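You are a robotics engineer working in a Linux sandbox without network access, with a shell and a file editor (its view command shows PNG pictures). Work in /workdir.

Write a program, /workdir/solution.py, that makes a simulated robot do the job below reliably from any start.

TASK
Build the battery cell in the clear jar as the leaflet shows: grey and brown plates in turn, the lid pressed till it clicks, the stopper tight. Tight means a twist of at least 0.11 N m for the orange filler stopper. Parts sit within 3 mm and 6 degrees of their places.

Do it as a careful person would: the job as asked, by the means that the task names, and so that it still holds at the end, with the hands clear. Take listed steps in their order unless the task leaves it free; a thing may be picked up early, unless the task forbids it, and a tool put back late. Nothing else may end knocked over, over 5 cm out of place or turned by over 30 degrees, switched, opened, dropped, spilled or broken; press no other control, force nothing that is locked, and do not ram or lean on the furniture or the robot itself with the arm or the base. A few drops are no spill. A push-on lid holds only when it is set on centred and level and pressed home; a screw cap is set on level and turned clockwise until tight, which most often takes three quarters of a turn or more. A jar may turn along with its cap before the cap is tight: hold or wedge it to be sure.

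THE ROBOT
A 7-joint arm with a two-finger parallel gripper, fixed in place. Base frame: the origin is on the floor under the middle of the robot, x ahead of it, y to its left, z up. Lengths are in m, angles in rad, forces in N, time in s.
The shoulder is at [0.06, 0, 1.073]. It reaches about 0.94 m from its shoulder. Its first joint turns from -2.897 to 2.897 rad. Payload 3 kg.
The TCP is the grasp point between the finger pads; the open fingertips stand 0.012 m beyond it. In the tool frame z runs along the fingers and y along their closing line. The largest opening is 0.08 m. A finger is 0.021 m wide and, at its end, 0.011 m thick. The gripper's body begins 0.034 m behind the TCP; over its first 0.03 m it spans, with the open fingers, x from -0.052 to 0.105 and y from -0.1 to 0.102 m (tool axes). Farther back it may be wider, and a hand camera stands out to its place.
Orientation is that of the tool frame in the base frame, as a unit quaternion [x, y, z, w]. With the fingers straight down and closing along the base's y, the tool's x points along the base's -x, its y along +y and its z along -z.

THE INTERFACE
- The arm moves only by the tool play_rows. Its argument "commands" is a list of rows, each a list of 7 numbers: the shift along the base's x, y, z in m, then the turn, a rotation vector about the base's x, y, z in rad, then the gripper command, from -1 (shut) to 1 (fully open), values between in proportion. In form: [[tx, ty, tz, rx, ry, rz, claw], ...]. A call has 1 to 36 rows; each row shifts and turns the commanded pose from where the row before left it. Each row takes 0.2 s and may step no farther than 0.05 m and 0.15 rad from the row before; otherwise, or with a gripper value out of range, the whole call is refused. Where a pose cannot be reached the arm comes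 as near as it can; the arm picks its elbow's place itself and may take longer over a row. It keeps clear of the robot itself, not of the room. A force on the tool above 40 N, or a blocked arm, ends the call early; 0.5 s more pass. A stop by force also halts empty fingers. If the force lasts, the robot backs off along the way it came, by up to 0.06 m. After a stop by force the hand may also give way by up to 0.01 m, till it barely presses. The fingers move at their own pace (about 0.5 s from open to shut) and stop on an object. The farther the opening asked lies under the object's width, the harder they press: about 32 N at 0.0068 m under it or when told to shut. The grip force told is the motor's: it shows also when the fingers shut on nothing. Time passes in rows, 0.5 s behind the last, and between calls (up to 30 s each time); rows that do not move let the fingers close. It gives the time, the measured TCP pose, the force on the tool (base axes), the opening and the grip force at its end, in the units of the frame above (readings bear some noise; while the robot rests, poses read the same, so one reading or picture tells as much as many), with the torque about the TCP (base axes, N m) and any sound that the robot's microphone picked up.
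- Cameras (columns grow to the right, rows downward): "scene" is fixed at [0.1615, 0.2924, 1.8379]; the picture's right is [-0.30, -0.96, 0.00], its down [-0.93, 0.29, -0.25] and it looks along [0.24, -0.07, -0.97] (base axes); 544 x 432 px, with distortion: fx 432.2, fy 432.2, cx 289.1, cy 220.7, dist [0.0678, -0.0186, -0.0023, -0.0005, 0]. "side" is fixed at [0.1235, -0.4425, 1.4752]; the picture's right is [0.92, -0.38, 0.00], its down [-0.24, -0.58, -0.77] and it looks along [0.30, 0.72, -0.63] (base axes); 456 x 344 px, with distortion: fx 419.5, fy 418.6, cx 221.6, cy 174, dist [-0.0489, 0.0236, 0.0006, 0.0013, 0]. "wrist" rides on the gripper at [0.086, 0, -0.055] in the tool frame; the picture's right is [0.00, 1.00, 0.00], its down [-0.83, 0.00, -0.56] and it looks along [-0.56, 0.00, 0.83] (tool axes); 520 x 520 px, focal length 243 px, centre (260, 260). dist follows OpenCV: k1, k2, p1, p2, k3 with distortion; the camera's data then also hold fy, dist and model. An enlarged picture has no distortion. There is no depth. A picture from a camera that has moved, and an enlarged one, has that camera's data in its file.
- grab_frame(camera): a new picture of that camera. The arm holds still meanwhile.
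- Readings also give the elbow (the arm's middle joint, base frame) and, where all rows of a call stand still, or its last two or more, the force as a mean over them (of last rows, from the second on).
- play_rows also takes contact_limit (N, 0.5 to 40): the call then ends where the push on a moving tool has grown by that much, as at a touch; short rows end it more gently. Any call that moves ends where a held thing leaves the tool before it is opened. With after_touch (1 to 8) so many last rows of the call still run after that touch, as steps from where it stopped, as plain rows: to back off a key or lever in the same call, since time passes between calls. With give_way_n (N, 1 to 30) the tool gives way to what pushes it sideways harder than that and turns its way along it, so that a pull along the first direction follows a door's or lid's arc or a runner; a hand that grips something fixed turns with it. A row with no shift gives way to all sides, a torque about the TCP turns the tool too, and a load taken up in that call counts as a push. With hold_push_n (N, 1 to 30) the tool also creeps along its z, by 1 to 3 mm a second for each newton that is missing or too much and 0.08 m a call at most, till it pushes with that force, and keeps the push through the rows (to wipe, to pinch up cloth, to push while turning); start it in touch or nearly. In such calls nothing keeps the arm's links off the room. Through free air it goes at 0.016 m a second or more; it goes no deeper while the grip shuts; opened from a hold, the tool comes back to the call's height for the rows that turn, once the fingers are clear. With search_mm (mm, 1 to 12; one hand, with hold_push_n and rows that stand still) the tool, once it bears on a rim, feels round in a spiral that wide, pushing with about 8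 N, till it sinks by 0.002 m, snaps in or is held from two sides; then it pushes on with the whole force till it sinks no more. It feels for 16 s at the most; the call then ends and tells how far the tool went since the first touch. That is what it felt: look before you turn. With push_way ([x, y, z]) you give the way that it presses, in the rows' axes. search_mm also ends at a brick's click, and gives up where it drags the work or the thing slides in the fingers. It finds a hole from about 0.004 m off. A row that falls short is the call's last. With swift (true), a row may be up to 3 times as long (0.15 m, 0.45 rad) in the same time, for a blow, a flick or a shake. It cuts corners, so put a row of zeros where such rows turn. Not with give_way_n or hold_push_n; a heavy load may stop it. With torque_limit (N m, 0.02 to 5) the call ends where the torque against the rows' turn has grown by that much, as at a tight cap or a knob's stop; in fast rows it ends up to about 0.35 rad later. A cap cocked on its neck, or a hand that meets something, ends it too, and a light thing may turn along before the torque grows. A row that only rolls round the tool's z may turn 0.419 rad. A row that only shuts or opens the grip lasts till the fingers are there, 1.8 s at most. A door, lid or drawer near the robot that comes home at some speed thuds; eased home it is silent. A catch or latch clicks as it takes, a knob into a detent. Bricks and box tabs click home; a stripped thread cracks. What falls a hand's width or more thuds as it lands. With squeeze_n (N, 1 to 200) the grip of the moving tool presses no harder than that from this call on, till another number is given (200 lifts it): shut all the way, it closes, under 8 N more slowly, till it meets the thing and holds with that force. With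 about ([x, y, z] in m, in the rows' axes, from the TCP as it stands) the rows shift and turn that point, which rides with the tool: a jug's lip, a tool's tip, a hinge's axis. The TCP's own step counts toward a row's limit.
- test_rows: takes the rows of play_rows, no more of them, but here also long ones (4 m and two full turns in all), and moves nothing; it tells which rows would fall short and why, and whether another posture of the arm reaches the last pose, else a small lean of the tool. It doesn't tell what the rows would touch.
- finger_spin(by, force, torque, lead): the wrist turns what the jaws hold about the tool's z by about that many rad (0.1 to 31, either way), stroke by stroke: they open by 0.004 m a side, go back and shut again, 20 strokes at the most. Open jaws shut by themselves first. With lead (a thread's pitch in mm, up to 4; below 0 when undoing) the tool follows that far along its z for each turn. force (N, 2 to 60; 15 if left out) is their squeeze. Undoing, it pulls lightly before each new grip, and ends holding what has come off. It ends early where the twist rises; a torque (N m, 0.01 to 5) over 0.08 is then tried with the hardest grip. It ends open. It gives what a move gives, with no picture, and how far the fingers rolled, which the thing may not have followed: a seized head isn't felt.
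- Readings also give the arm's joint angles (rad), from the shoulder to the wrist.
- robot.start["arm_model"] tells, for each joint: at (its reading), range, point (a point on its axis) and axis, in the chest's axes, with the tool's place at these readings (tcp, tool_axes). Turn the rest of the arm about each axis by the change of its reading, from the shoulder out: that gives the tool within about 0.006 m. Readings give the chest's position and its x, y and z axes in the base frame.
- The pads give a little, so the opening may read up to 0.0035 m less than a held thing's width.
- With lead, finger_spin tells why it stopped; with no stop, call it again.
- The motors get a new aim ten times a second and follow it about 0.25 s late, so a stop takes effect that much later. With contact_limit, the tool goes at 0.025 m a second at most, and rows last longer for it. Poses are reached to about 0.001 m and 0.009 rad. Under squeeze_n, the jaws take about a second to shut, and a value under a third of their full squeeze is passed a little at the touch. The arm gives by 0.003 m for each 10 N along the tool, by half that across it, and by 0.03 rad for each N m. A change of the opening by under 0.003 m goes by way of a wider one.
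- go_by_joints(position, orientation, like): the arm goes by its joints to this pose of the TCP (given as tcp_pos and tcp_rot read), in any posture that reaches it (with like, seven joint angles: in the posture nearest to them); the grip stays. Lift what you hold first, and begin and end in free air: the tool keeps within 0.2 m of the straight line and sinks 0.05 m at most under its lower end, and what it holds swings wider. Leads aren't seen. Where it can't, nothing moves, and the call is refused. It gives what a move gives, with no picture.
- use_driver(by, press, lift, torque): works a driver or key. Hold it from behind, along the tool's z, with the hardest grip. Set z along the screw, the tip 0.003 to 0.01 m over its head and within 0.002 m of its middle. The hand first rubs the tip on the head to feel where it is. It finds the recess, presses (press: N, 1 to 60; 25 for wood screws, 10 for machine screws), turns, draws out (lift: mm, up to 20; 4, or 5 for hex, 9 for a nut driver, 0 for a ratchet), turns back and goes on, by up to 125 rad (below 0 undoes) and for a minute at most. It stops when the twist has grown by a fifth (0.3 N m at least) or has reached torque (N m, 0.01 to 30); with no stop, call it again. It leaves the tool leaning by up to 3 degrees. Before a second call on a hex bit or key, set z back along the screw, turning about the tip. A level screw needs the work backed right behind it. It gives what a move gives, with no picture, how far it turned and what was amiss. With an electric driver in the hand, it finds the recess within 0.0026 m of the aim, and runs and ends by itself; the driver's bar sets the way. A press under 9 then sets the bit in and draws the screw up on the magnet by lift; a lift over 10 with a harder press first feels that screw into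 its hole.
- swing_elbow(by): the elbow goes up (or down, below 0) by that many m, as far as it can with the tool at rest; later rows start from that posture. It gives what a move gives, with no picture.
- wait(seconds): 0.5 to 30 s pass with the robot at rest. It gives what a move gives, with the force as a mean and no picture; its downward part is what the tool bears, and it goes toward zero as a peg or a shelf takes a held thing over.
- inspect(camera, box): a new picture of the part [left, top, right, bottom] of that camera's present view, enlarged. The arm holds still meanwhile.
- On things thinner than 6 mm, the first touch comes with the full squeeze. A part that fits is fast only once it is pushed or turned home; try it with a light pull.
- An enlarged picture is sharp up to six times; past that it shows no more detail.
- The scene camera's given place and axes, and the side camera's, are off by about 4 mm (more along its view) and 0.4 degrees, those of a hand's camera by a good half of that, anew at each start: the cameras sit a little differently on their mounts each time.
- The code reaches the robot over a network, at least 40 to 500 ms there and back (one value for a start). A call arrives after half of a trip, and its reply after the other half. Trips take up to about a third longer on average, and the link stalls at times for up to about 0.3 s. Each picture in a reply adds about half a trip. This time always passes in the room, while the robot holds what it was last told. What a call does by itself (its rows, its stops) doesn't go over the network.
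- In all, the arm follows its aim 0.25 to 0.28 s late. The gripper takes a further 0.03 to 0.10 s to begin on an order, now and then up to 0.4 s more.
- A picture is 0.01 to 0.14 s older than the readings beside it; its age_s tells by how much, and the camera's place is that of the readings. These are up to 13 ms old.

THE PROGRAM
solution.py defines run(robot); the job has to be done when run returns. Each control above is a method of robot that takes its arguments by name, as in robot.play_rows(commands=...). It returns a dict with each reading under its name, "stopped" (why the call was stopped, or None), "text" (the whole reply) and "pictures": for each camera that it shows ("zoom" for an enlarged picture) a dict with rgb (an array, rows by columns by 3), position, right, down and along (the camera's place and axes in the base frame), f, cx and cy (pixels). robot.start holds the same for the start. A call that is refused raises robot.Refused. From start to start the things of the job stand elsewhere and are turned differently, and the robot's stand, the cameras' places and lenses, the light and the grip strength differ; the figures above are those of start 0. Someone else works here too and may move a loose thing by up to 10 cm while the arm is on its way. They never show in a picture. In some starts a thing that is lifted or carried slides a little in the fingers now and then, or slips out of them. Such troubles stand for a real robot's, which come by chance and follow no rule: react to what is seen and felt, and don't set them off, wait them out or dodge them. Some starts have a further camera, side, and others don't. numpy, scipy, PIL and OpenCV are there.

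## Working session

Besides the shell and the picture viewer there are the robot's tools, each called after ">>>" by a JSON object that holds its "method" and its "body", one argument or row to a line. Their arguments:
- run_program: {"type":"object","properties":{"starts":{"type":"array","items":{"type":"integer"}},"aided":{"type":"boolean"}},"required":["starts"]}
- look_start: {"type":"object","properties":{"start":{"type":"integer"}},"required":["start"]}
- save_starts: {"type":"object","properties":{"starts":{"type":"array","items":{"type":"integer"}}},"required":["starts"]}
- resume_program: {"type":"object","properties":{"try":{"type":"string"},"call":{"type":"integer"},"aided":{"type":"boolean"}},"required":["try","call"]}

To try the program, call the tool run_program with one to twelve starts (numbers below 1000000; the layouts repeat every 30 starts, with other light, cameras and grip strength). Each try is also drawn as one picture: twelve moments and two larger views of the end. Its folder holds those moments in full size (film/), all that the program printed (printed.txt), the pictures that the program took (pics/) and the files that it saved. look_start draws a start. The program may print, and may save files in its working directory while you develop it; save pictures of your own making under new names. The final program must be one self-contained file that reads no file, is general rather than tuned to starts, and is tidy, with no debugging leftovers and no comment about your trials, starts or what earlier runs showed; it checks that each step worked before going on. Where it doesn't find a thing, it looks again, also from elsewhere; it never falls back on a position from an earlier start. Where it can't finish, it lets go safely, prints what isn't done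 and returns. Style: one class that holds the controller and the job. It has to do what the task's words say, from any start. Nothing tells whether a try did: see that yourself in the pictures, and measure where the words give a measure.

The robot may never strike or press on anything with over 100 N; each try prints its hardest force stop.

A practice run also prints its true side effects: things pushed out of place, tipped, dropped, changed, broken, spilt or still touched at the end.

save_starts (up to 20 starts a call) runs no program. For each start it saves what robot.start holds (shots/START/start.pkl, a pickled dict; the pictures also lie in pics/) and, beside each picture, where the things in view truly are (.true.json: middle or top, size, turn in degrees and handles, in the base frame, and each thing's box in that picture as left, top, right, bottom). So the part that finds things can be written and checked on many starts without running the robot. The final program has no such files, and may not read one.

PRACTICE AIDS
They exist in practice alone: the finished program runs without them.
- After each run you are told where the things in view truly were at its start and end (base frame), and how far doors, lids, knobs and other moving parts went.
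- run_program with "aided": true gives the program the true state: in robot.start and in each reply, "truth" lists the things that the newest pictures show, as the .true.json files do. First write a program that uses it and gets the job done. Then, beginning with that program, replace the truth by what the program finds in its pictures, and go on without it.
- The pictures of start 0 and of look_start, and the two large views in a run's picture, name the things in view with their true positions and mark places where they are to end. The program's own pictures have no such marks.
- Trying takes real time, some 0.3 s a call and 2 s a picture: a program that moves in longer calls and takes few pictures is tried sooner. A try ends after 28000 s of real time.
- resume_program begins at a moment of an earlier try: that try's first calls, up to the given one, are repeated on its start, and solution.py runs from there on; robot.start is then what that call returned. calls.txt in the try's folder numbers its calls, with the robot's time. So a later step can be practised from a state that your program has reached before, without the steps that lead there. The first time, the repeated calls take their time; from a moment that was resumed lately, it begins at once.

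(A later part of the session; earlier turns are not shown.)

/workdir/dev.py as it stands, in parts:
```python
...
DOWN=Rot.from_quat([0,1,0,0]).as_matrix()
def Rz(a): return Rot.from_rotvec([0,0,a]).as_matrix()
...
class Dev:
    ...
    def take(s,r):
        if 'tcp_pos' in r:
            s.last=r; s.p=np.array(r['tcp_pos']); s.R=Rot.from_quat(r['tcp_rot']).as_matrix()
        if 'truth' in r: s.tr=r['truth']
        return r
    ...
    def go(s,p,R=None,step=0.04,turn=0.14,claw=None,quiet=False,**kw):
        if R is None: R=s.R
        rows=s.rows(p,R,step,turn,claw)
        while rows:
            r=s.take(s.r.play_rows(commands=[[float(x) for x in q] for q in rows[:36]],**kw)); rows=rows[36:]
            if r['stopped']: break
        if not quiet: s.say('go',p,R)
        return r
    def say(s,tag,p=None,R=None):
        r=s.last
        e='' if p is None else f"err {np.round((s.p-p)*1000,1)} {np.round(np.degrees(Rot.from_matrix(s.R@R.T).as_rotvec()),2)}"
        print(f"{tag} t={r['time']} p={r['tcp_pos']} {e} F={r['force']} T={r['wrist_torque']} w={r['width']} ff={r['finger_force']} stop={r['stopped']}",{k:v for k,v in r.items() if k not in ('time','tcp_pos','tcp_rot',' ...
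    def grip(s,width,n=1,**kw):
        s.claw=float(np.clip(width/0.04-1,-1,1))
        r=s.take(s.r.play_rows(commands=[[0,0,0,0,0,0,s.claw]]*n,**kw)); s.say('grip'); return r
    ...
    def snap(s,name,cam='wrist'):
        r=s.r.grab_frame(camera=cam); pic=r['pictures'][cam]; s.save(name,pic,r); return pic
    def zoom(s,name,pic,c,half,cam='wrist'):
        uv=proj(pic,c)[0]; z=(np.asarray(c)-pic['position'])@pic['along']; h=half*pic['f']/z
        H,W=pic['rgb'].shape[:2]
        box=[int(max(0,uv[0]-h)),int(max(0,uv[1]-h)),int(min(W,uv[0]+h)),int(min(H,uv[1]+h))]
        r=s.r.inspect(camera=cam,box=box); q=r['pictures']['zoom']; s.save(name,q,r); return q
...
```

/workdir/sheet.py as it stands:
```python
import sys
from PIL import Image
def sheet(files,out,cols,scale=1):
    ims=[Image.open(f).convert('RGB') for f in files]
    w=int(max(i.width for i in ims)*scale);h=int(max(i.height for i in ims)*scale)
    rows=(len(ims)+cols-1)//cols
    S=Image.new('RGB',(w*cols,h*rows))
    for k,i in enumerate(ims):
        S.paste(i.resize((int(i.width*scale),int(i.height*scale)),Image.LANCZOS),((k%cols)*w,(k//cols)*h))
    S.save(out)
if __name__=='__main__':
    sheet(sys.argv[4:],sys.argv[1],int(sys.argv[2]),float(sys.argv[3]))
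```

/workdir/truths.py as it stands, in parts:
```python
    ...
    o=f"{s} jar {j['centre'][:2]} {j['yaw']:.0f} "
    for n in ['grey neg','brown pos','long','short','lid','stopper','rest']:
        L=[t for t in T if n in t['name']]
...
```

```bash
cd /workdir; cat runs/009_start3/calls.txt | tail -12 | cut -c1-330; grep -h "HELD" runs/009_start*/log.txt | awk '{print}' | cut -c1-45 | wc -l; grep -h -B1 SLID runs/009_start*/log.txt | cut -c1-120; python3 -c "
import pickle
d=pickle.load(open('shots/0/start.pkl','rb'))
print(d.keys()); print(d['arm_model']); print(d['text'][:1500]); print({k:(v if k!='rgb' else v.shape) for k,v in d['pictures']['scene'].items()})
"
```

```text
28 46.5 s play_rows
29 49.0 s play_rows
30 50.4 s play_rows
31 50.6 s grab_frame
32 52.6 s play_rows
33 53.7 s play_rows
34 55.5 s play_rows
35 57.0 s play_rows
36 59.2 s play_rows
37 60.3 s play_rows
38 60.6 s grab_frame
39 63.5 s play_rows
41
HELD 0 [ -0.2   0.5 -10.8] 0.0 0 0.0133 28.1 [-1.262, 0.117, 0.014, 2.325, -0.003, 0.7, 0.328]
SLID
--
HELD 2 [-0.  -0.  -8.6] 0.0 0 0.0129 43.7 [0.4, -0.051, -0.003, 2.539, -0.005, 0.651, 0.396]
SLID
dict_keys(['stopped', 'text', 'time', 'tcp_pos', 'tcp_rot', 'force', 'wrist_torque', 'width', 'finger_force', 'joint angles', 'elbow', 'chest position', 'chest axes', 'pictures', 'arm_model'])
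{'at': [1.20183, -0.56688, 0.00436, 2.61154, 0.00262, 1.09694, 1.20428], 'range': [[-2.86234, 2.86234], [-1.72788, 1.72788], [-2.86234, 2.86234], [0.10472, 3.03687], [-2.86234, 2.86234], [-0.57596, 3.12414], [-3.64774, 2.07694]], 'point': [[0.06, 0.0, 0.0], [0.06, 0.0, 0.0], [-0.0012, -0.1583, 0.2666], [0.0236, -0.0932, 0.3109], [0.1593, 0.261, 0.209], [0.1593, 0.261, 0.209], [0.1908, 0.3431, 0.102]], 'axis': [[0.0, 0.0, 1.0], [-0.9327, 0.3606, 0.0], [-0.1936, -0.5008, 0.8436], [-0.934, 0.3572, -0.0023], [0.3189, 0.8307, -0.4564], [-0.9336, 0.3583, 0.0], [0.0, -0.0001, -1.0]], 'slides': [False, False, False, False, False, False, False], 'tcp': [0.1908, 0.3431, 0.002], 'tool_axes': [[-1.0, 0.0, 0.0], [0.0, 1.0, -0.0001], [0.0, -0.0001, -1.0]]}
time: 0.0
tcp_pos: [0.1909, 0.3431, 1.075]
tcp_rot: [0.0, 1.0, 0.0, 0.0]
force: [0.7, 1.0, 0.3]
wrist_torque: [-0.03, 0.01, 0.0]
width: 0.0798
finger_force: 0.0
joint angles: [1.203, -0.567, 0.003, 2.611, 0.002, 1.096, 1.204]
elbow: [0.0236, -0.0948, 1.3843]
chest position: [0.0001, -0.0, 1.0731]
chest axes: [[1.0, 0.0, 0.0], [0.0, 1.0, 0.0], [0.0, 0.0, 1.0]]
{'position': array([0.1615, 0.2924, 1.8379]), 'right': array([-0.2953, -0.9554,  0.    ]), 'down': array([-0.9259,  0.2861, -0.2468]), 'along': array([ 0.2358, -0.0729, -0.9691]), 'f': 432.2, 'cx': 289.1, 'cy': 220.7, 'fy': 432.2, 'dist': array([ 0.0678, -0.0186, -0.0023, -0.0005,  0.    ]), 'model': 'radial', 'age_s': 0.054, 'rgb': (432, 544, 3)}
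```

View /workdir/start0/pics/000_scene.png

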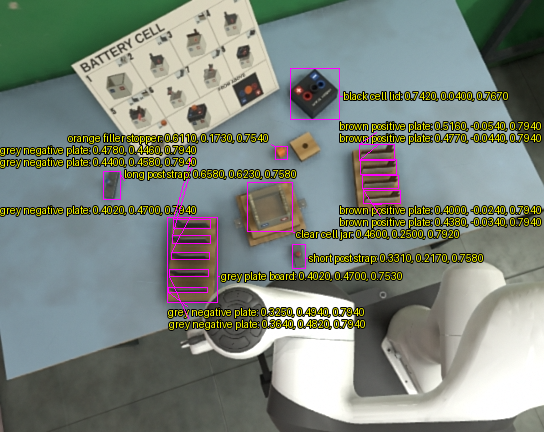

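```bash
cd /workdir; ls runs/003_start0/*.png | xargs -n1 basename | tr '\n' ' '; python3 sheet.py /tmp/a.png 3 0.9 runs/003_start0/{jar0,jar1,jar2,jar3,jar4,jar0_w}.png
```

```text
brown0.png brown0_w.png brown1.png brown1_w.png film.png grey0.png grey0_w.png grey1.png grey1_w.png grey2.png grey2_w.png jar0.png jar0_w.png jar1.png jar1_w.png jar2.png jar2_w.png jar3.png jar3_w.png jar4.png jar4_w.png lid0.png lid0_w.png lid1.png lid1_w.png long0.png long0_w.png long1.png long1_w.png stop0.png stop0_w.png stop1.png stop1_w.png 
```

View /tmp/a.png

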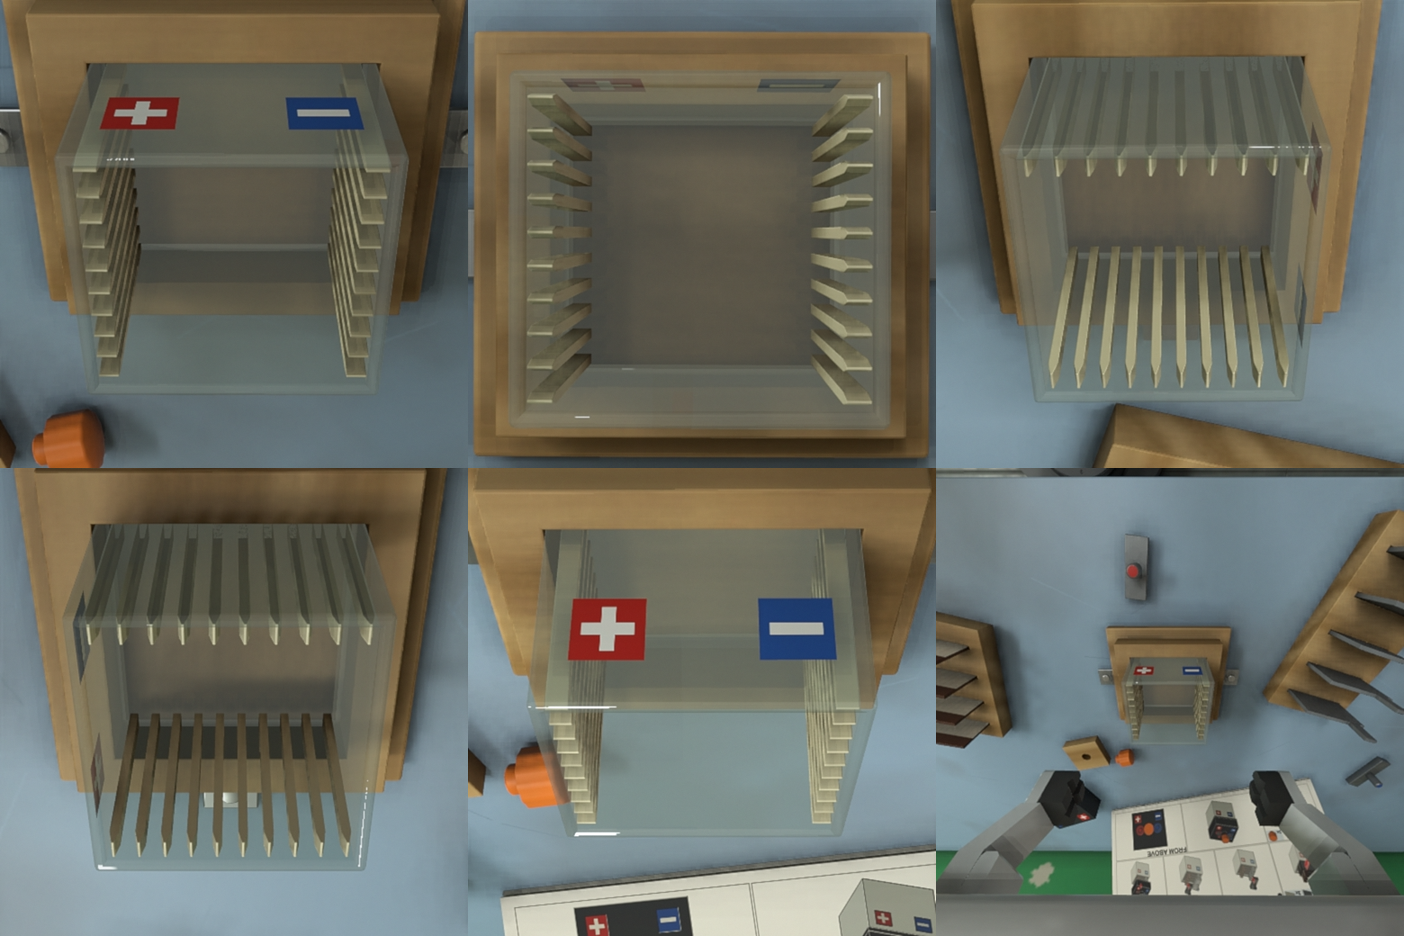

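```bash
cd /workdir; python3 sheet.py /tmp/a.png 4 0.7 runs/003_start0/{grey0,grey1,brown0,brown1,long0,lid0,stop0,stop1}.png runs/005_start0/{p1,p8}.png runs/006_start0/{sh,lidh}.png
```

```text
(no output)
```

View /tmp/a.png

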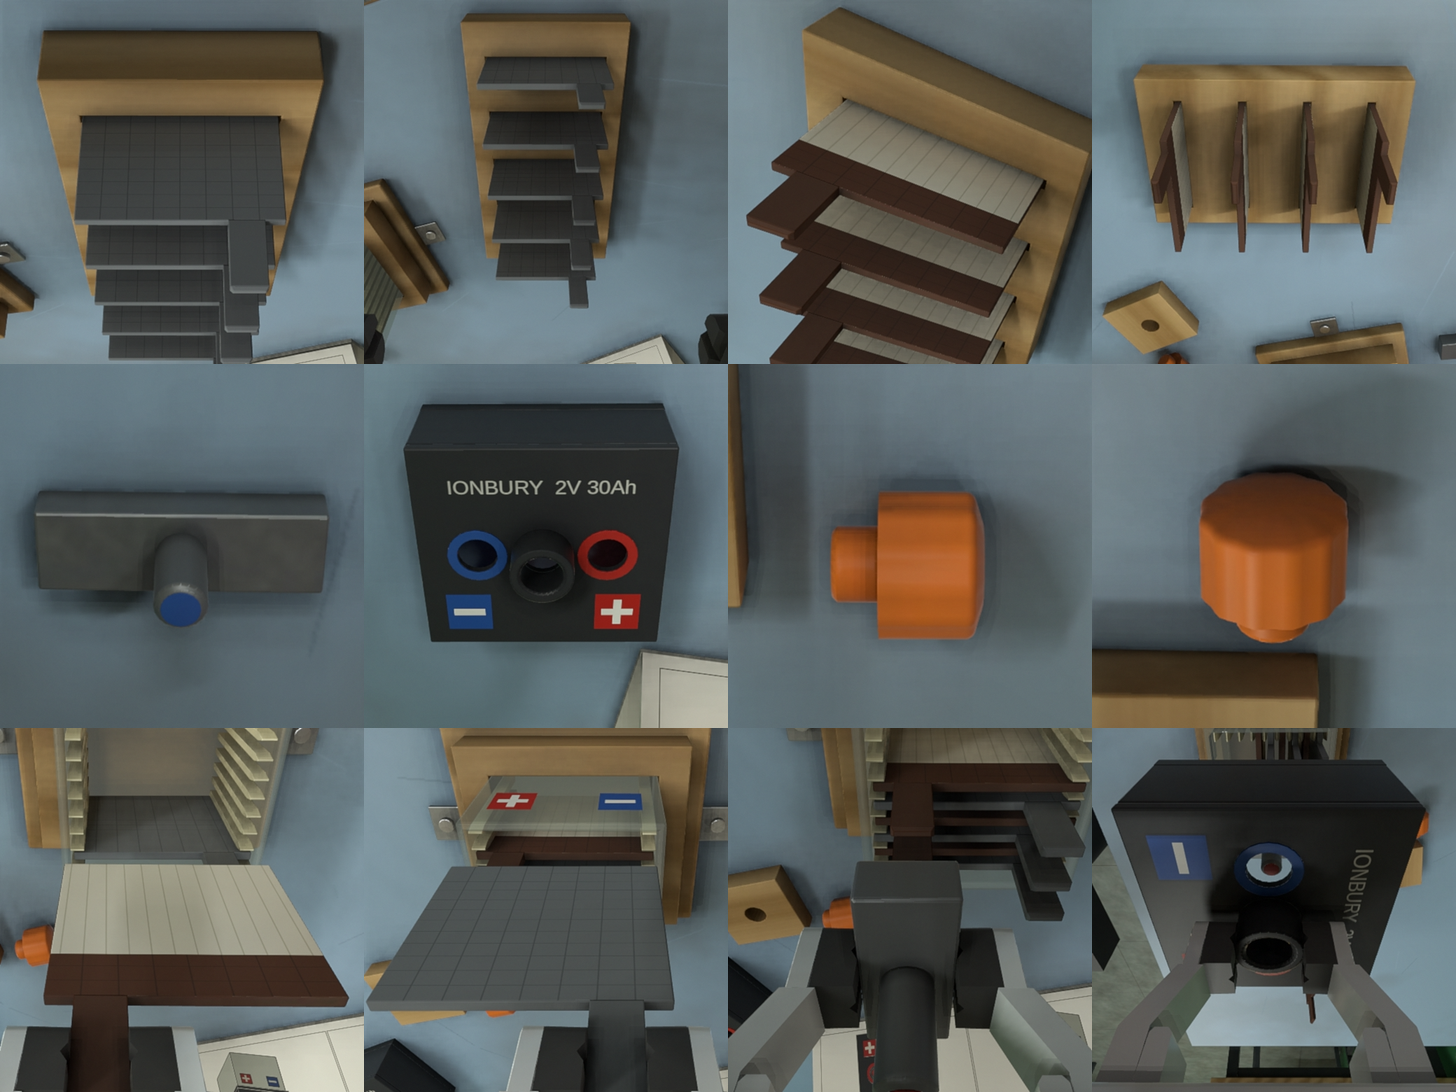

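```bash
cd /workdir; cat > solution.py <<'EOF'
import sys; sys.path.insert(0,'/workdir')
from dev import *
import contextlib
np.set_printoptions(precision=1,suppress=True,linewidth=200)
def run(robot):
    with open('log.txt','w') as f, contextlib.redirect_stdout(f): job(robot)
class Lost(Exception): pass
def job(robot):
    d=Dev(robot)
    old=d.rows
    d.rows=lambda *a,**k: old(*a,**k)+[[0,0,0,0,0,0,d.claw]]
    def things(t): return t['things'] if isinstance(t,dict) else t
    def tr(n,cam='wrist'): return [x for x in things(robot.grab_frame(camera=cam)['truth']) if n in x['name']]
    def psi(p,yaw): return (yaw-np.arctan2(p[1],p[0]-.06)+2.2)%(2*np.pi)-2.2
    def polar(p,yaw):
        a0,a1=np.arctan2(d.p[1],d.p[0]-.06),np.arctan2(p[1],p[0]-.06); r0,r1=np.hypot(d.p[1],d.p[0]-.06),np.hypot(p[1],p[0]-.06)
        s0=psi(d.p,np.arctan2(-d.R[0,1],d.R[1,1])); s1=psi(p,yaw); z0=d.p[2]
        n=int(max(1,np.ceil(max(np.linalg.norm(p-d.p)/.035,abs(s1+a1-s0-a0)/.13))))
        rows=[];P,R=d.p,d.R
        for t in np.arange(1,n+1)/n:
            a=a0+t*(a1-a0); r=r0+t*(r1-r0); Q=np.array([.06+r*np.cos(a),r*np.sin(a),z0+t*(p[2]-z0)]); S=Rz(a+s0+t*(s1-s0))@DOWN
            w=Rot.from_matrix(S@R.T).as_rotvec(); w*=min(1,.149/max(1e-9,np.linalg.norm(w)))
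            rows.append([float(x) for x in [*(Q-P),*w,d.claw]]); P,R=Q,Rot.from_rotvec(w).as_matrix()@R
        rows.append([0,0,0,0,0,0,d.claw])
        while rows:
            r=d.take(robot.play_rows(commands=rows[:36])); rows=rows[36:]
            if r['stopped']: break
        return Rz(yaw)@DOWN
    T=things(robot.start['truth']); j=[t for t in T if 'jar' in t['name']][0]
    J=np.r_[j['centre'][:2],0]; jy=np.radians(j['yaw']); RJ=Rz(jy)
    az=np.arctan2(J[1],J[0]-.06); rad=np.hypot(J[1],J[0]-.06)
    for i,da in enumerate([-.6,0,.6]):
        a=az+da; polar(np.array([.06+.42*np.cos(a),.42*np.sin(a),1.14]),a); d.snap(f'sv{i}')
        for t in things(robot.grab_frame(camera='wrist')['truth']):
            if not any(t['name']==u['name'] and np.allclose(t['centre'],u['centre'],atol=.01) for u in T): T.append(t)
    pickle.dump(T,open('T.pkl','wb'))
    def check(k,phase,name):
        if d.last['width']>0.008: return
        print('LOST',k,phase,d.last['tcp_pos'],d.last.get('heard'),d.last['time']); robot.wait(seconds=2)
        d.go([*d.p[:2],1.05],claw=1,quiet=True); d.snap(f'lost{k}_w'); d.snap(f'lost{k}_s','scene')
        print('ODD',[(x['name'],x['centre'],x['yaw'],x['tilt'],x['foot_top_z']) for x in tr(name)+tr(name,'scene') if 'plate' not in name or abs(x['centre'][2]-.794)>.001 and (abs(x['centre'][2]-.808)>.001 or x['tilt']>3)])
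        raise Lost
    def near(t,p):
        u=min(tr(t['name']) or [t],key=lambda x:np.linalg.norm(np.subtract(x['centre'],t['centre'])))
        if np.linalg.norm(np.subtract(u['centre'],t['centre']))>0.003: print('MOVED',t['name'],t['centre'],u['centre'],t['yaw'],u['yaw'],d.last['time'])
        return u
    def down(k,q,R,z,name):
        for _ in range(4):
            d.go([*q[:2],z-.004],R,contact_limit=9,step=0.004,quiet=True); check(k,'insert',name)
            f=np.array(d.last['force']); print(' down',k,d.last['tcp_pos'][2],RJ.T@f,str(d.last['stopped'])[:130] if k==0 else '')
            if d.p[2]<z+.002 or not d.last['stopped']: return True
            if d.p[2]>0.91: return False
        return False
    G=[t for t in T if 'grey neg' in t['name']]; B=[t for t in T if 'brown pos' in t['name']]
    for k in range(9):
      try:
        t,s=(G[k//2],-1) if k%2==0 else (B[k//2],1)
        for _ in range(2):
            RP=Rz(np.radians(t['yaw'])); p=np.r_[t['centre'][:2],0.838]+RP@[s*0.025,0,0]; d.claw=-.25
            R=polar(np.r_[p[:2],0.93],np.radians(t['yaw']+90)); t0=t; t=near(t,p)
            if np.linalg.norm(np.subtract(t0['centre'],t['centre']))<.002: break
        d.go(p,R,contact_limit=8,quiet=True); d.grip(0); z0=d.p[2]
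        check(k,'grip',t['name'])
        d.go(p+[0,0,0.03],R,step=0.015,quiet=True); check(k,'lift1',t['name'])
        d.go([*p[:2],0.962],R,quiet=True); check(k,'lift2',t['name'])
        q=J+RJ@[s*0.025,0.032-0.008*k,0]
        R=polar(q+[0,0,0.962],jy+np.pi/2); check(k,'carry',t['name'])
        d.go(q+[0,0,0.945],R,quiet=True); check(k,'lower',t['name'])
        u=max(tr(t['name']),key=lambda x:x['centre'][2]); off=RJ.T@(u['centre']-d.p)*1000+[s*25,0,(z0-.794)*1000]
        print('HELD',k,off,u['yaw']-j['yaw'],u['tilt'],d.last['width'],d.last['finger_force'])
        if k in(0,1,7,8) or np.abs(off).max()>2.5 or u['tilt']>1: pic=d.snap(f'held{k}_w'); d.zoom(f'held{k}',pic,u['centre'],0.07)
        if np.abs(off).max()>2.5 or u['tilt']>1: print('SLID',k,off,u['tilt'])
        if abs(off[1])>1.5: q=q-RJ@[0,off[1]/1000,0]
        ok=down(k,q,R,0.852-off[2]/1000,t['name'])
        for dy in (.001,-.001):
            if ok: break
            d.go(d.p+[0,0,.006],quiet=True); d.go(np.r_[(q+RJ@[0,dy,0])[:2],d.p[2]],R,quiet=True); ok=down(k,q+RJ@[0,dy,0],R,0.852-off[2]/1000,t['name'])
        if not ok: print('BLOCKED'); return
        d.grip(0.026); d.go(q+[0,0,0.93],R,quiet=True)
      except Lost: pass
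    for k,(n,gz,w,rel,goal,pz) in enumerate([('long',.7535,.045,90,[-.025,0,0],.8622),('short',.7535,.045,90,[.025,0,0],.8622),('cell lid',.7945,.04,0,[0,0,0],.8805),('stopper',.762,.05,0,[0,0,0],.89)],9):
      try:
        t=[x for x in T if n in x['name']][0]
        if np.hypot(t['centre'][0]-.06,t['centre'][1])>.78 or t['tilt']>3: print('SKIP',n); continue
        for _ in range(2):
            p=np.r_[t['centre'][:2],gz]; d.claw=w/.04-1
            opts=[(np.radians(t['yaw']+rel+f),jy+np.radians(rel+(f if 'lid' in n else 0))) for f in (0,180)] if n!='stopper' else [(np.arctan2(p[1],p[0]-.06),az)]
            y0,y1=min(opts,key=lambda o:max(abs(psi(p,o[0])-.6),abs(psi(J,o[1])-.6)))
            R=polar(np.r_[p[:2],0.95],y0); t0=t; t=near(t,p)
            if np.linalg.norm(np.subtract(t0['centre'],t['centre']))<.002: break
        pic=d.snap(f'pre{k}_w'); d.zoom(f'pre{k}',pic,t['centre'],0.07)
        d.go(p+[0,0,.03],R,quiet=True); d.go(p,R,step=.004,contact_limit=8,quiet=True)
        if d.p[2]>gz+.003: print('NOGRASP',n); d.go([*p[:2],.95],quiet=True); continue
        d.grip(0); check(k,'grip',t['name'])
        d.go([*p[:2],0.95],R,quiet=True); check(k,'lift',t['name'])
        q=J+RJ@goal; R=polar(q+[0,0,.95],y1); check(k,'carry',t['name'])
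        u=tr(t['name'])[0]; off=RJ.T@(u['centre']-d.p)*1000+[0,0,(gz-t['centre'][2])*1000]
        print('HELD',k,off,u['yaw']-j['yaw'],u['tilt'],d.last['width'],d.last['finger_force'])
        if np.abs(off).max()>2.5 or u['tilt']>1: print('SLID',k,off,u['tilt']); q=q-RJ@[off[0]/1000,off[1]/1000,0]
        pic=d.snap(f'held{k}_w'); d.zoom(f'held{k}',pic,u['centre'],0.07)
        d.go(q+[0,0,pz+.035-off[2]/1000],R,quiet=True); check(k,'lower',t['name'])
        d.go(q+[0,0,pz-.012],R,step=.002,contact_limit=15 if 'lid' in n else 6,quiet=True); d.say('SET'+n); check(k,'set',t['name'])
        if n=='stopper':
            for _ in range(2):
                r=d.take(robot.finger_spin(by=12,force=20,torque=0.16,lead=3)); print('SPIN',r['text'][:900].replace('\n',' | '))
        d.grip(w); d.go(q+[0,0,0.95],R,quiet=True)
      except Lost: pass
    print('DONE',d.last['time'])
EOF
```

```text
(no output)
```

>>> {"method": "run_program", "body": {
  "starts": [2,32,11,1,3,4,5,6],
  "aided": true
}}

```text
start 2: the program ran to its end; ended at 188 s after 114 calls; force stops 0; side effects: cl plate6 is still touched; picture: runs/010_start2/film.png
truly, at the start (base frame, m): grey negative plate middle [0.447, 0.362, 0.794], turned -66.0 degrees; grey negative plate middle [0.484, 0.378, 0.794], turned -66.0 degrees; grey negative plate middle [0.52, 0.395, 0.794], turned -66.0 degrees; grey negative plate middle [0.557, 0.411, 0.794], turned -66.0 degrees; grey negative plate middle [0.593, 0.427, 0.794], turned -66.0 degrees; long post strap middle [0.322, 0.304, 0.758], turned 81.0 degrees; brown positive plate middle [0.399, -0.014, 0.794], turned -112.0 degrees; brown positive plate middle [0.436, -0.029, 0.794], turned -112.0 degrees; brown positive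 plate middle [0.474, -0.044, 0.794], turned -112.0 degrees; brown positive plate middle [0.511, -0.058, 0.794], turned -112.0 degrees; short post strap middle [0.528, -0.215, 0.758], turned 38.0 degrees; black cell lid middle [0.607, 0.219, 0.767], turned 83.0 degrees; orange filler stopper middle [0.705, -0.05, 0.754], turned -1.0 degrees; grey plate board middle [0.52, 0.395, 0.753], turned -66.0 degrees; clear cell jar middle [0.46, 0.15, 0.792], turned -90.0 degrees
truly, at the end (base frame, m): grey negative plate middle [0.492, 0.151, 0.808], turned -90.0 degrees; grey negative plate middle [0.475, 0.151, 0.808], turned -90.0 degrees; grey negative plate middle [0.46, 0.15, 0.808], turned -90.0 degrees; grey negative plate middle [0.443, 0.15, 0.808], turned -90.0 degrees; grey negative plate middle [0.594, 0.427, 0.794], turned -66.0 degrees; long post strap middle [0.322, 0.304, 0.758], turned 81.0 degrees; brown positive plate middle [0.483, 0.15, 0.808], turned -90.0 degrees; brown positive plate middle [0.468, 0.149, 0.808], turned -90.0 degrees; brown positive plate middle [0.451, 0.149, 0.808], turned -90.0 degrees; brown positive plate middle [0.511, -0.058, 0.794], turned -112.0 degrees; short post strap middle [0.528, -0.215, 0.758], turned 38.0 degrees; black cell lid middle [0.607, 0.219, 0.767], turned 83.0 degrees; orange filler stopper middle [0.705, -0.05, 0.754], turned -1.0 degrees; clear cell jar middle [0.46, 0.15, 0.792], turned -90.0 degrees; vent rest middle [0.605, 0.07, 0.748], turned -90.0 degrees; brown plate board middle [0.455, -0.036, 0.753], turned -112.0 degrees

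start 32: the program ran to its end; ended at 350 s after 197 calls; force stops 0; side effects: none; picture: runs/010_start32/film.png
truly, at the start (base frame, m): grey negative plate middle [0.447, 0.362, 0.794], turned -66.0 degrees; grey negative plate middle [0.484, 0.378, 0.794], turned -66.0 degrees; grey negative plate middle [0.52, 0.395, 0.794], turned -66.0 degrees; grey negative plate middle [0.557, 0.411, 0.794], turned -66.0 degrees; grey negative plate middle [0.593, 0.427, 0.794], turned -66.0 degrees; long post strap middle [0.322, 0.304, 0.758], turned 81.0 degrees; brown positive plate middle [0.399, -0.014, 0.794], turned -112.0 degrees; brown positive plate middle [0.436, -0.029, 0.794], turned -112.0 degrees; brown positive plate middle [0.474, -0.044, 0.794], turned -112.0 degrees; brown positive plate middle [0.511, -0.058, 0.794], turned -112.0 degrees; short post strap middle [0.528, -0.215, 0.758], turned 38.0 degrees; black cell lid middle [0.607, 0.219, 0.767], turned 83.0 degrees; orange filler stopper middle [0.705, -0.05, 0.754], turned -1.0 degrees; clear cell jar middle [0.46, 0.15, 0.792], turned -90.0 degrees; grey plate board middle [0.52, 0.395, 0.753], turned -66.0 degrees; vent rest middle [0.605, 0.07, 0.748], turned -90.0 degrees
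truly, at the end (base frame, m): grey negative plate middle [0.491, 0.15, 0.808], turned -90.0 degrees; grey negative plate middle [0.475, 0.15, 0.808], turned -90.0 degrees; grey negative plate middle [0.459, 0.15, 0.808], turned -90.0 degrees; grey negative plate middle [0.443, 0.15, 0.808], turned -90.0 degrees; grey negative plate middle [0.427, 0.15, 0.808], turned -90.0 degrees; long post strap middle [0.322, 0.301, 0.758], turned 85.0 degrees; brown positive plate middle [0.484, 0.15, 0.808], turned -90.0 degrees; brown positive plate middle [0.468, 0.15, 0.808], turned -90.0 degrees; brown positive plate middle [0.452, 0.15, 0.808], turned -90.0 degrees; brown positive plate middle [0.436, 0.15, 0.808], turned -90.0 degrees; short post strap middle [0.459, 0.125, 0.867], turned 90.0 degrees; black cell lid middle [0.643, 0.221, 0.767], turned 53.0 degrees; orange filler stopper middle [0.457, 0.152, 0.842], turned -75.0 degrees; clear cell jar middle [0.46, 0.15, 0.792], turned -90.0 degrees; vent rest middle [0.605, 0.07, 0.748], turned -90.0 degrees; brown plate board middle [0.455, -0.036, 0.753], turned -112.0 degrees

start 11: the program ran to its end; ended at 320 s after 184 calls; force stops 1, the hardest at 40 N; side effects: none; picture: runs/010_start11/film.png
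truly, at the start (base frame, m): grey negative plate middle [0.452, -0.489, 0.794], turned -175.0 degrees; grey negative plate middle [0.455, -0.529, 0.794], turned -175.0 degrees; grey negative plate middle [0.459, -0.569, 0.794], turned -175.0 degrees; grey negative plate middle [0.462, -0.609, 0.794], turned -175.0 degrees; grey negative plate middle [0.465, -0.648, 0.794], turned -175.0 degrees; long post strap middle [0.217, -0.344, 0.758], turned -129.0 degrees; brown positive plate middle [0.043, -0.357, 0.794], turned 168.0 degrees; brown positive plate middle [0.035, -0.396, 0.794], turned 168.0 degrees; brown positive plate middle [0.027, -0.435, 0.794], turned 168.0 degrees; brown positive plate middle [0.019, -0.475, 0.794], turned 168.0 degrees; short post strap middle [-0.187, -0.478, 0.758], turned -112.0 degrees; black cell lid middle [0.325, -0.57, 0.767], turned 1.0 degrees; orange filler stopper middle [0.2, -0.601, 0.754], turned 92.0 degrees; clear cell jar middle [0.2, -0.46, 0.792], turned 180.0 degrees; brown plate board middle [0.031, -0.416, 0.753], turned 168.0 degrees; vent rest middle [0.12, -0.605, 0.748], turned 180.0 degrees
truly, at the end (base frame, m): grey negative plate middle [0.201, -0.491, 0.808], turned 180.0 degrees; grey negative plate middle [0.483, -0.473, 0.768], turned -174.0 degrees; grey negative plate middle [0.2, -0.46, 0.808], turned -180.0 degrees; grey negative plate middle [0.201, -0.444, 0.808], turned 180.0 degrees; grey negative plate middle [0.2, -0.428, 0.808], turned 180.0 degrees; long post strap middle [0.217, -0.344, 0.758], turned -129.0 degrees; brown positive plate middle [0.2, -0.483, 0.808], turned 180.0 degrees; brown positive plate middle [0.2, -0.468, 0.808], turned 180.0 degrees; brown positive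 plate middle [0.2, -0.452, 0.808], turned 180.0 degrees; brown positive plate middle [0.2, -0.435, 0.808], turned 180.0 degrees; short post strap middle [0.176, -0.46, 0.867], turned 180.0 degrees; black cell lid middle [0.2, -0.459, 0.853], turned 180.0 degrees; orange filler stopper middle [0.2, -0.601, 0.754], turned 92.0 degrees; vent rest middle [0.12, -0.605, 0.748], turned 180.0 degrees; clear cell jar middle [0.2, -0.46, 0.792], turned 180.0 degrees; leaflet middle [0.325, -0.846, 0.873], turned 167.0 degrees

start 1: the program ran to its end; ended at 315 s after 186 calls; force stops 1, the hardest at 40 N; side effects: none; picture: runs/010_start1/film.png
truly, at the start (base frame, m): grey negative plate middle [0.077, 0.669, 0.794], turned -63.0 degrees; grey negative plate middle [0.113, 0.688, 0.794], turned -63.0 degrees; grey negative plate middle [0.149, 0.706, 0.794], turned -63.0 degrees; grey negative plate middle [0.184, 0.724, 0.794], turned -63.0 degrees; grey negative plate middle [0.22, 0.743, 0.794], turned -63.0 degrees; long post strap middle [0.076, 0.513, 0.758], turned -110.0 degrees; brown positive plate middle [0.476, 0.358, 0.794], turned -33.0 degrees; brown positive plate middle [0.498, 0.391, 0.794], turned -33.0 degrees; brown positive plate middle [0.519, 0.425, 0.794], turned -33.0 degrees; brown positive plate middle [0.541, 0.458, 0.794], turned -33.0 degrees; short post strap middle [0.442, 0.256, 0.758], turned -17.0 degrees; black cell lid middle [0.39, 0.659, 0.767], turned 154.0 degrees; orange filler stopper middle [0.381, 0.434, 0.754], turned -148.0 degrees; brown plate board middle [0.509, 0.408, 0.753], turned -33.0 degrees; clear cell jar middle [0.29, 0.502, 0.792], turned -45.0 degrees
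truly, at the end (base frame, m): grey negative plate middle [0.312, 0.525, 0.808], turned -45.0 degrees; grey negative plate middle [0.301, 0.514, 0.808], turned -45.0 degrees; grey negative plate middle [0.289, 0.502, 0.808], turned -45.0 degrees; grey negative plate middle [0.278, 0.491, 0.808], turned -45.0 degrees; grey negative plate middle [0.266, 0.48, 0.808], turned -45.0 degrees; long post strap middle [0.271, 0.52, 0.867], turned 134.0 degrees; brown positive plate middle [0.307, 0.52, 0.808], turned -45.0 degrees; brown positive plate middle [0.295, 0.508, 0.808], turned -45.0 degrees; brown positive plate middle [0.284, 0.497, 0.808], turned -45.0 degrees; brown positive plate middle [0.272, 0.485, 0.808], turned -45.0 degrees; short post strap middle [0.307, 0.485, 0.867], turned -45.0 degrees; black cell lid middle [0.444, 0.671, 0.767], turned 155.0 degrees; orange filler stopper middle [0.381, 0.434, 0.754], turned -148.0 degrees; clear cell jar middle [0.29, 0.502, 0.792], turned -45.0 degrees; brown plate board middle [0.508, 0.409, 0.753], turned -33.0 degrees; vent rest middle [0.449, 0.548, 0.748], turned -45.0 degrees

start 3: the program ran to its end; ended at 271 s after 152 calls; force stops 0; side effects: none; picture: runs/010_start3/film.png
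truly, at the start (base frame, m): grey negative plate middle [0.068, 0.592, 0.794], turned -42.0 degrees; grey negative plate middle [0.095, 0.621, 0.794], turned -42.0 degrees; grey negative plate middle [0.122, 0.651, 0.794], turned -42.0 degrees; grey negative plate middle [0.149, 0.68, 0.794], turned -42.0 degrees; grey negative plate middle [0.176, 0.71, 0.794], turned -42.0 degrees; long post strap middle [0.06, 0.807, 0.758], turned -54.0 degrees; brown positive plate middle [0.363, 0.276, 0.794], turned -48.0 degrees; brown positive plate middle [0.393, 0.302, 0.794], turned -48.0 degrees; brown positive plate middle [0.423, 0.329, 0.794], turned -48.0 degrees; brown positive plate middle [0.453, 0.356, 0.794], turned -48.0 degrees; short post strap middle [0.528, 0.484, 0.758], turned -111.0 degrees; black cell lid middle [0.254, 0.807, 0.767], turned 149.0 degrees; orange filler stopper middle [0.22, 0.427, 0.754], turned -90.0 degrees; clear cell jar middle [0.29, 0.502, 0.792], turned -45.0 degrees; brown plate board middle [0.408, 0.316, 0.753], turned -48.0 degrees; vent rest middle [0.449, 0.548, 0.748], turned -45.0 degrees
truly, at the end (base frame, m): grey negative plate middle [0.314, 0.524, 0.808], turned -45.0 degrees; grey negative plate middle [0.301, 0.514, 0.808], turned -45.0 degrees; grey negative plate middle [0.29, 0.502, 0.808], turned -45.0 degrees; grey negative plate middle [0.28, 0.49, 0.808], turned -45.0 degrees; grey negative plate middle [0.269, 0.479, 0.808], turned -45.0 degrees; long post strap middle [0.06, 0.807, 0.758], turned -54.0 degrees; brown positive plate middle [0.308, 0.519, 0.808], turned -45.0 degrees; brown positive plate middle [0.297, 0.508, 0.808], turned -45.0 degrees; brown positive plate middle [0.285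, 0.496, 0.808], turned -45.0 degrees; brown positive plate middle [0.274, 0.485, 0.808], turned -45.0 degrees; short post strap middle [0.308, 0.484, 0.867], turned 135.0 degrees; black cell lid middle [0.254, 0.807, 0.767], turned 149.0 degrees; orange filler stopper middle [0.22, 0.427, 0.754], turned -90.0 degrees; clear cell jar middle [0.291, 0.502, 0.792], turned -45.0 degrees; brown plate board middle [0.408, 0.316, 0.753], turned -48.0 degrees; grey plate board middle [0.122, 0.651, 0.753], turned -42.0 degrees

start 4: the program ran to its end; ended at 59 s after 36 calls; force stops 0; side effects: cl plate0 is still touched; picture: runs/010_start4/film.png
truly, at the start (base frame, m): grey negative plate middle [0.44, 0.471, 0.794], turned -91.0 degrees; grey negative plate middle [0.48, 0.47, 0.794], turned -91.0 degrees; grey negative plate middle [0.52, 0.469, 0.794], turned -91.0 degrees; grey negative plate middle [0.559, 0.468, 0.794], turned -91.0 degrees; grey negative plate middle [0.599, 0.467, 0.794], turned -91.0 degrees; long post strap middle [0.71, 0.469, 0.758], turned 74.0 degrees; brown positive plate middle [0.521, -0.019, 0.794], turned -88.0 degrees; brown positive plate middle [0.561, -0.018, 0.794], turned -88.0 degrees; brown positive plate middle [0.601, -0.016, 0.794], turned -88.0 degrees; brown positive plate middle [0.641, -0.015, 0.794], turned -88.0 degrees; short post strap middle [0.367, 0.091, 0.758], turned 15.0 degrees; black cell lid middle [0.702, 0.282, 0.767], turned -127.0 degrees; orange filler stopper middle [0.461, 0.155, 0.754], turned 65.0 degrees; clear cell jar middle [0.51, 0.25, 0.792], turned -90.0 degrees; grey plate board middle [0.52, 0.469, 0.753], turned -91.0 degrees
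truly, at the end (base frame, m): grey negative plate middle [0.542, 0.25, 0.808], turned -90.0 degrees; grey negative plate middle [0.48, 0.47, 0.794], turned -91.0 degrees; grey negative plate middle [0.52, 0.469, 0.794], turned -91.0 degrees; grey negative plate middle [0.559, 0.468, 0.794], turned -91.0 degrees; grey negative plate middle [0.599, 0.467, 0.794], turned -91.0 degrees; long post strap middle [0.71, 0.469, 0.758], turned 74.0 degrees; brown positive plate middle [0.521, -0.019, 0.794], turned -88.0 degrees; brown positive plate middle [0.561, -0.018, 0.794], turned -88.0 degrees; brown positive plate middle [0.601, -0.016, 0.794], turned -88.0 degrees; brown positive plate middle [0.641, -0.015, 0.794], turned -88.0 degrees; short post strap middle [0.367, 0.091, 0.758], turned 15.0 degrees; black cell lid middle [0.702, 0.282, 0.767], turned -127.0 degrees; orange filler stopper middle [0.461, 0.155, 0.754], turned 65.0 degrees; clear cell jar middle [0.51, 0.25, 0.792], turned -90.0 degrees; vent rest middle [0.655, 0.17, 0.748], turned -90.0 degrees; grey plate board middle [0.52, 0.469, 0.753], turned -91.0 degrees

start 5: the program ran to its end; ended at 92 s after 62 calls; force stops 0; side effects: cl plate2 is still touched; picture: runs/010_start5/film.png
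truly, at the start (base frame, m): grey negative plate middle [0.38, 0.384, 0.794], turned -82.0 degrees; grey negative plate middle [0.419, 0.39, 0.794], turned -82.0 degrees; grey negative plate middle [0.459, 0.396, 0.794], turned -82.0 degrees; grey negative plate middle [0.499, 0.401, 0.794], turned -82.0 degrees; grey negative plate middle [0.538, 0.407, 0.794], turned -82.0 degrees; long post strap middle [0.46, 0.53, 0.758], turned 96.0 degrees; brown positive plate middle [0.388, -0.046, 0.794], turned -56.0 degrees; brown positive plate middle [0.421, -0.024, 0.794], turned -56.0 degrees; brown positive plate middle [0.455, -0.002, 0.794], turned -56.0 degrees; brown positive plate middle [0.488, 0.02, 0.794], turned -56.0 degrees; short post strap middle [0.364, -0.239, 0.758], turned 142.0 degrees; black cell lid middle [0.633, -0.018, 0.767], turned -113.0 degrees; orange filler stopper middle [0.678, 0.219, 0.754], turned 171.0 degrees; grey plate board middle [0.459, 0.396, 0.753], turned -82.0 degrees; clear cell jar middle [0.46, 0.2, 0.792], turned -90.0 degrees
truly, at the end (base frame, m): grey negative plate middle [0.492, 0.201, 0.808], turned -90.0 degrees; grey negative plate middle [0.476, 0.2, 0.808], turned -90.0 degrees; grey negative plate middle [0.459, 0.396, 0.794], turned -82.0 degrees; grey negative plate middle [0.499, 0.401, 0.794], turned -82.0 degrees; grey negative plate middle [0.538, 0.407, 0.794], turned -82.0 degrees; long post strap middle [0.46, 0.53, 0.758], turned 96.0 degrees; brown positive plate middle [0.484, 0.201, 0.808], turned -90.0 degrees; brown positive plate middle [0.421, -0.024, 0.794], turned -56.0 degrees; brown positive plate middle [0.455, -0.002, 0.794], turned -56.0 degrees; brown positive plate middle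 [0.488, 0.02, 0.794], turned -56.0 degrees; short post strap middle [0.364, -0.239, 0.758], turned 142.0 degrees; black cell lid middle [0.633, -0.018, 0.767], turned -113.0 degrees; orange filler stopper middle [0.678, 0.219, 0.754], turned 171.0 degrees; clear cell jar middle [0.46, 0.2, 0.792], turned -90.0 degrees; vent rest middle [0.605, 0.12, 0.748], turned -90.0 degrees; grey plate board middle [0.459, 0.396, 0.753], turned -82.0 degrees

start 6: the program ran to its end; ended at 135 s after 74 calls; force stops 0; side effects: cl plate3 is still touched; picture: runs/010_start6/film.png
truly, at the start (base frame, m): grey negative plate middle [-0.016, 0.672, 0.794], turned -58.0 degrees; grey negative plate middle [0.018, 0.693, 0.794], turned -58.0 degrees; grey negative plate middle [0.052, 0.714, 0.794], turned -58.0 degrees; grey negative plate middle [0.086, 0.735, 0.794], turned -58.0 degrees; grey negative plate middle [0.12, 0.757, 0.794], turned -58.0 degrees; long post strap middle [0.133, 0.613, 0.758], turned -66.0 degrees; brown positive plate middle [0.262, 0.351, 0.794], turned -79.0 degrees; brown positive plate middle [0.301, 0.359, 0.794], turned -79.0 degrees; brown positive plate middle [0.34, 0.367, 0.794], turned -79.0 degrees; brown positive plate middle [0.38, 0.374, 0.794], turned -79.0 degrees; short post strap middle [0.562, 0.451, 0.758], turned 143.0 degrees; black cell lid middle [0.286, 0.742, 0.767], turned -137.0 degrees; orange filler stopper middle [0.09, 0.549, 0.754], turned -147.0 degrees; grey plate board middle [0.052, 0.714, 0.753], turned -58.0 degrees; clear cell jar middle [0.255, 0.537, 0.792], turned -45.0 degrees
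truly, at the end (base frame, m): grey negative plate middle [0.278, 0.559, 0.808], turned -45.0 degrees; grey negative plate middle [0.266, 0.548, 0.808], turned -45.0 degrees; grey negative plate middle [0.052, 0.714, 0.794], turned -58.0 degrees; grey negative plate middle [0.086, 0.736, 0.794], turned -58.0 degrees; grey negative plate middle [0.12, 0.757, 0.794], turned -58.0 degrees; long post strap middle [0.133, 0.613, 0.758], turned -66.0 degrees; brown positive plate middle [0.271, 0.555, 0.808], turned -45.0 degrees; brown positive plate middle [0.261, 0.542, 0.808], turned -45.0 degrees; brown positive plate middle [0.341, 0.366, 0.794], turned -79.0 degrees; brown positive plate middle [0.38, 0.374, 0.794], turned -79.0 degrees; short post strap middle [0.562, 0.451, 0.758], turned 143.0 degrees; black cell lid middle [0.286, 0.742, 0.767], turned -137.0 degrees; orange filler stopper middle [0.09, 0.549, 0.754], turned -147.0 degrees; clear cell jar middle [0.254, 0.537, 0.792], turned -45.0 degrees; vent rest middle [0.414, 0.583, 0.748], turned -45.0 degrees; brown plate board middle [0.321, 0.362, 0.753], turned -79.0 degrees
```

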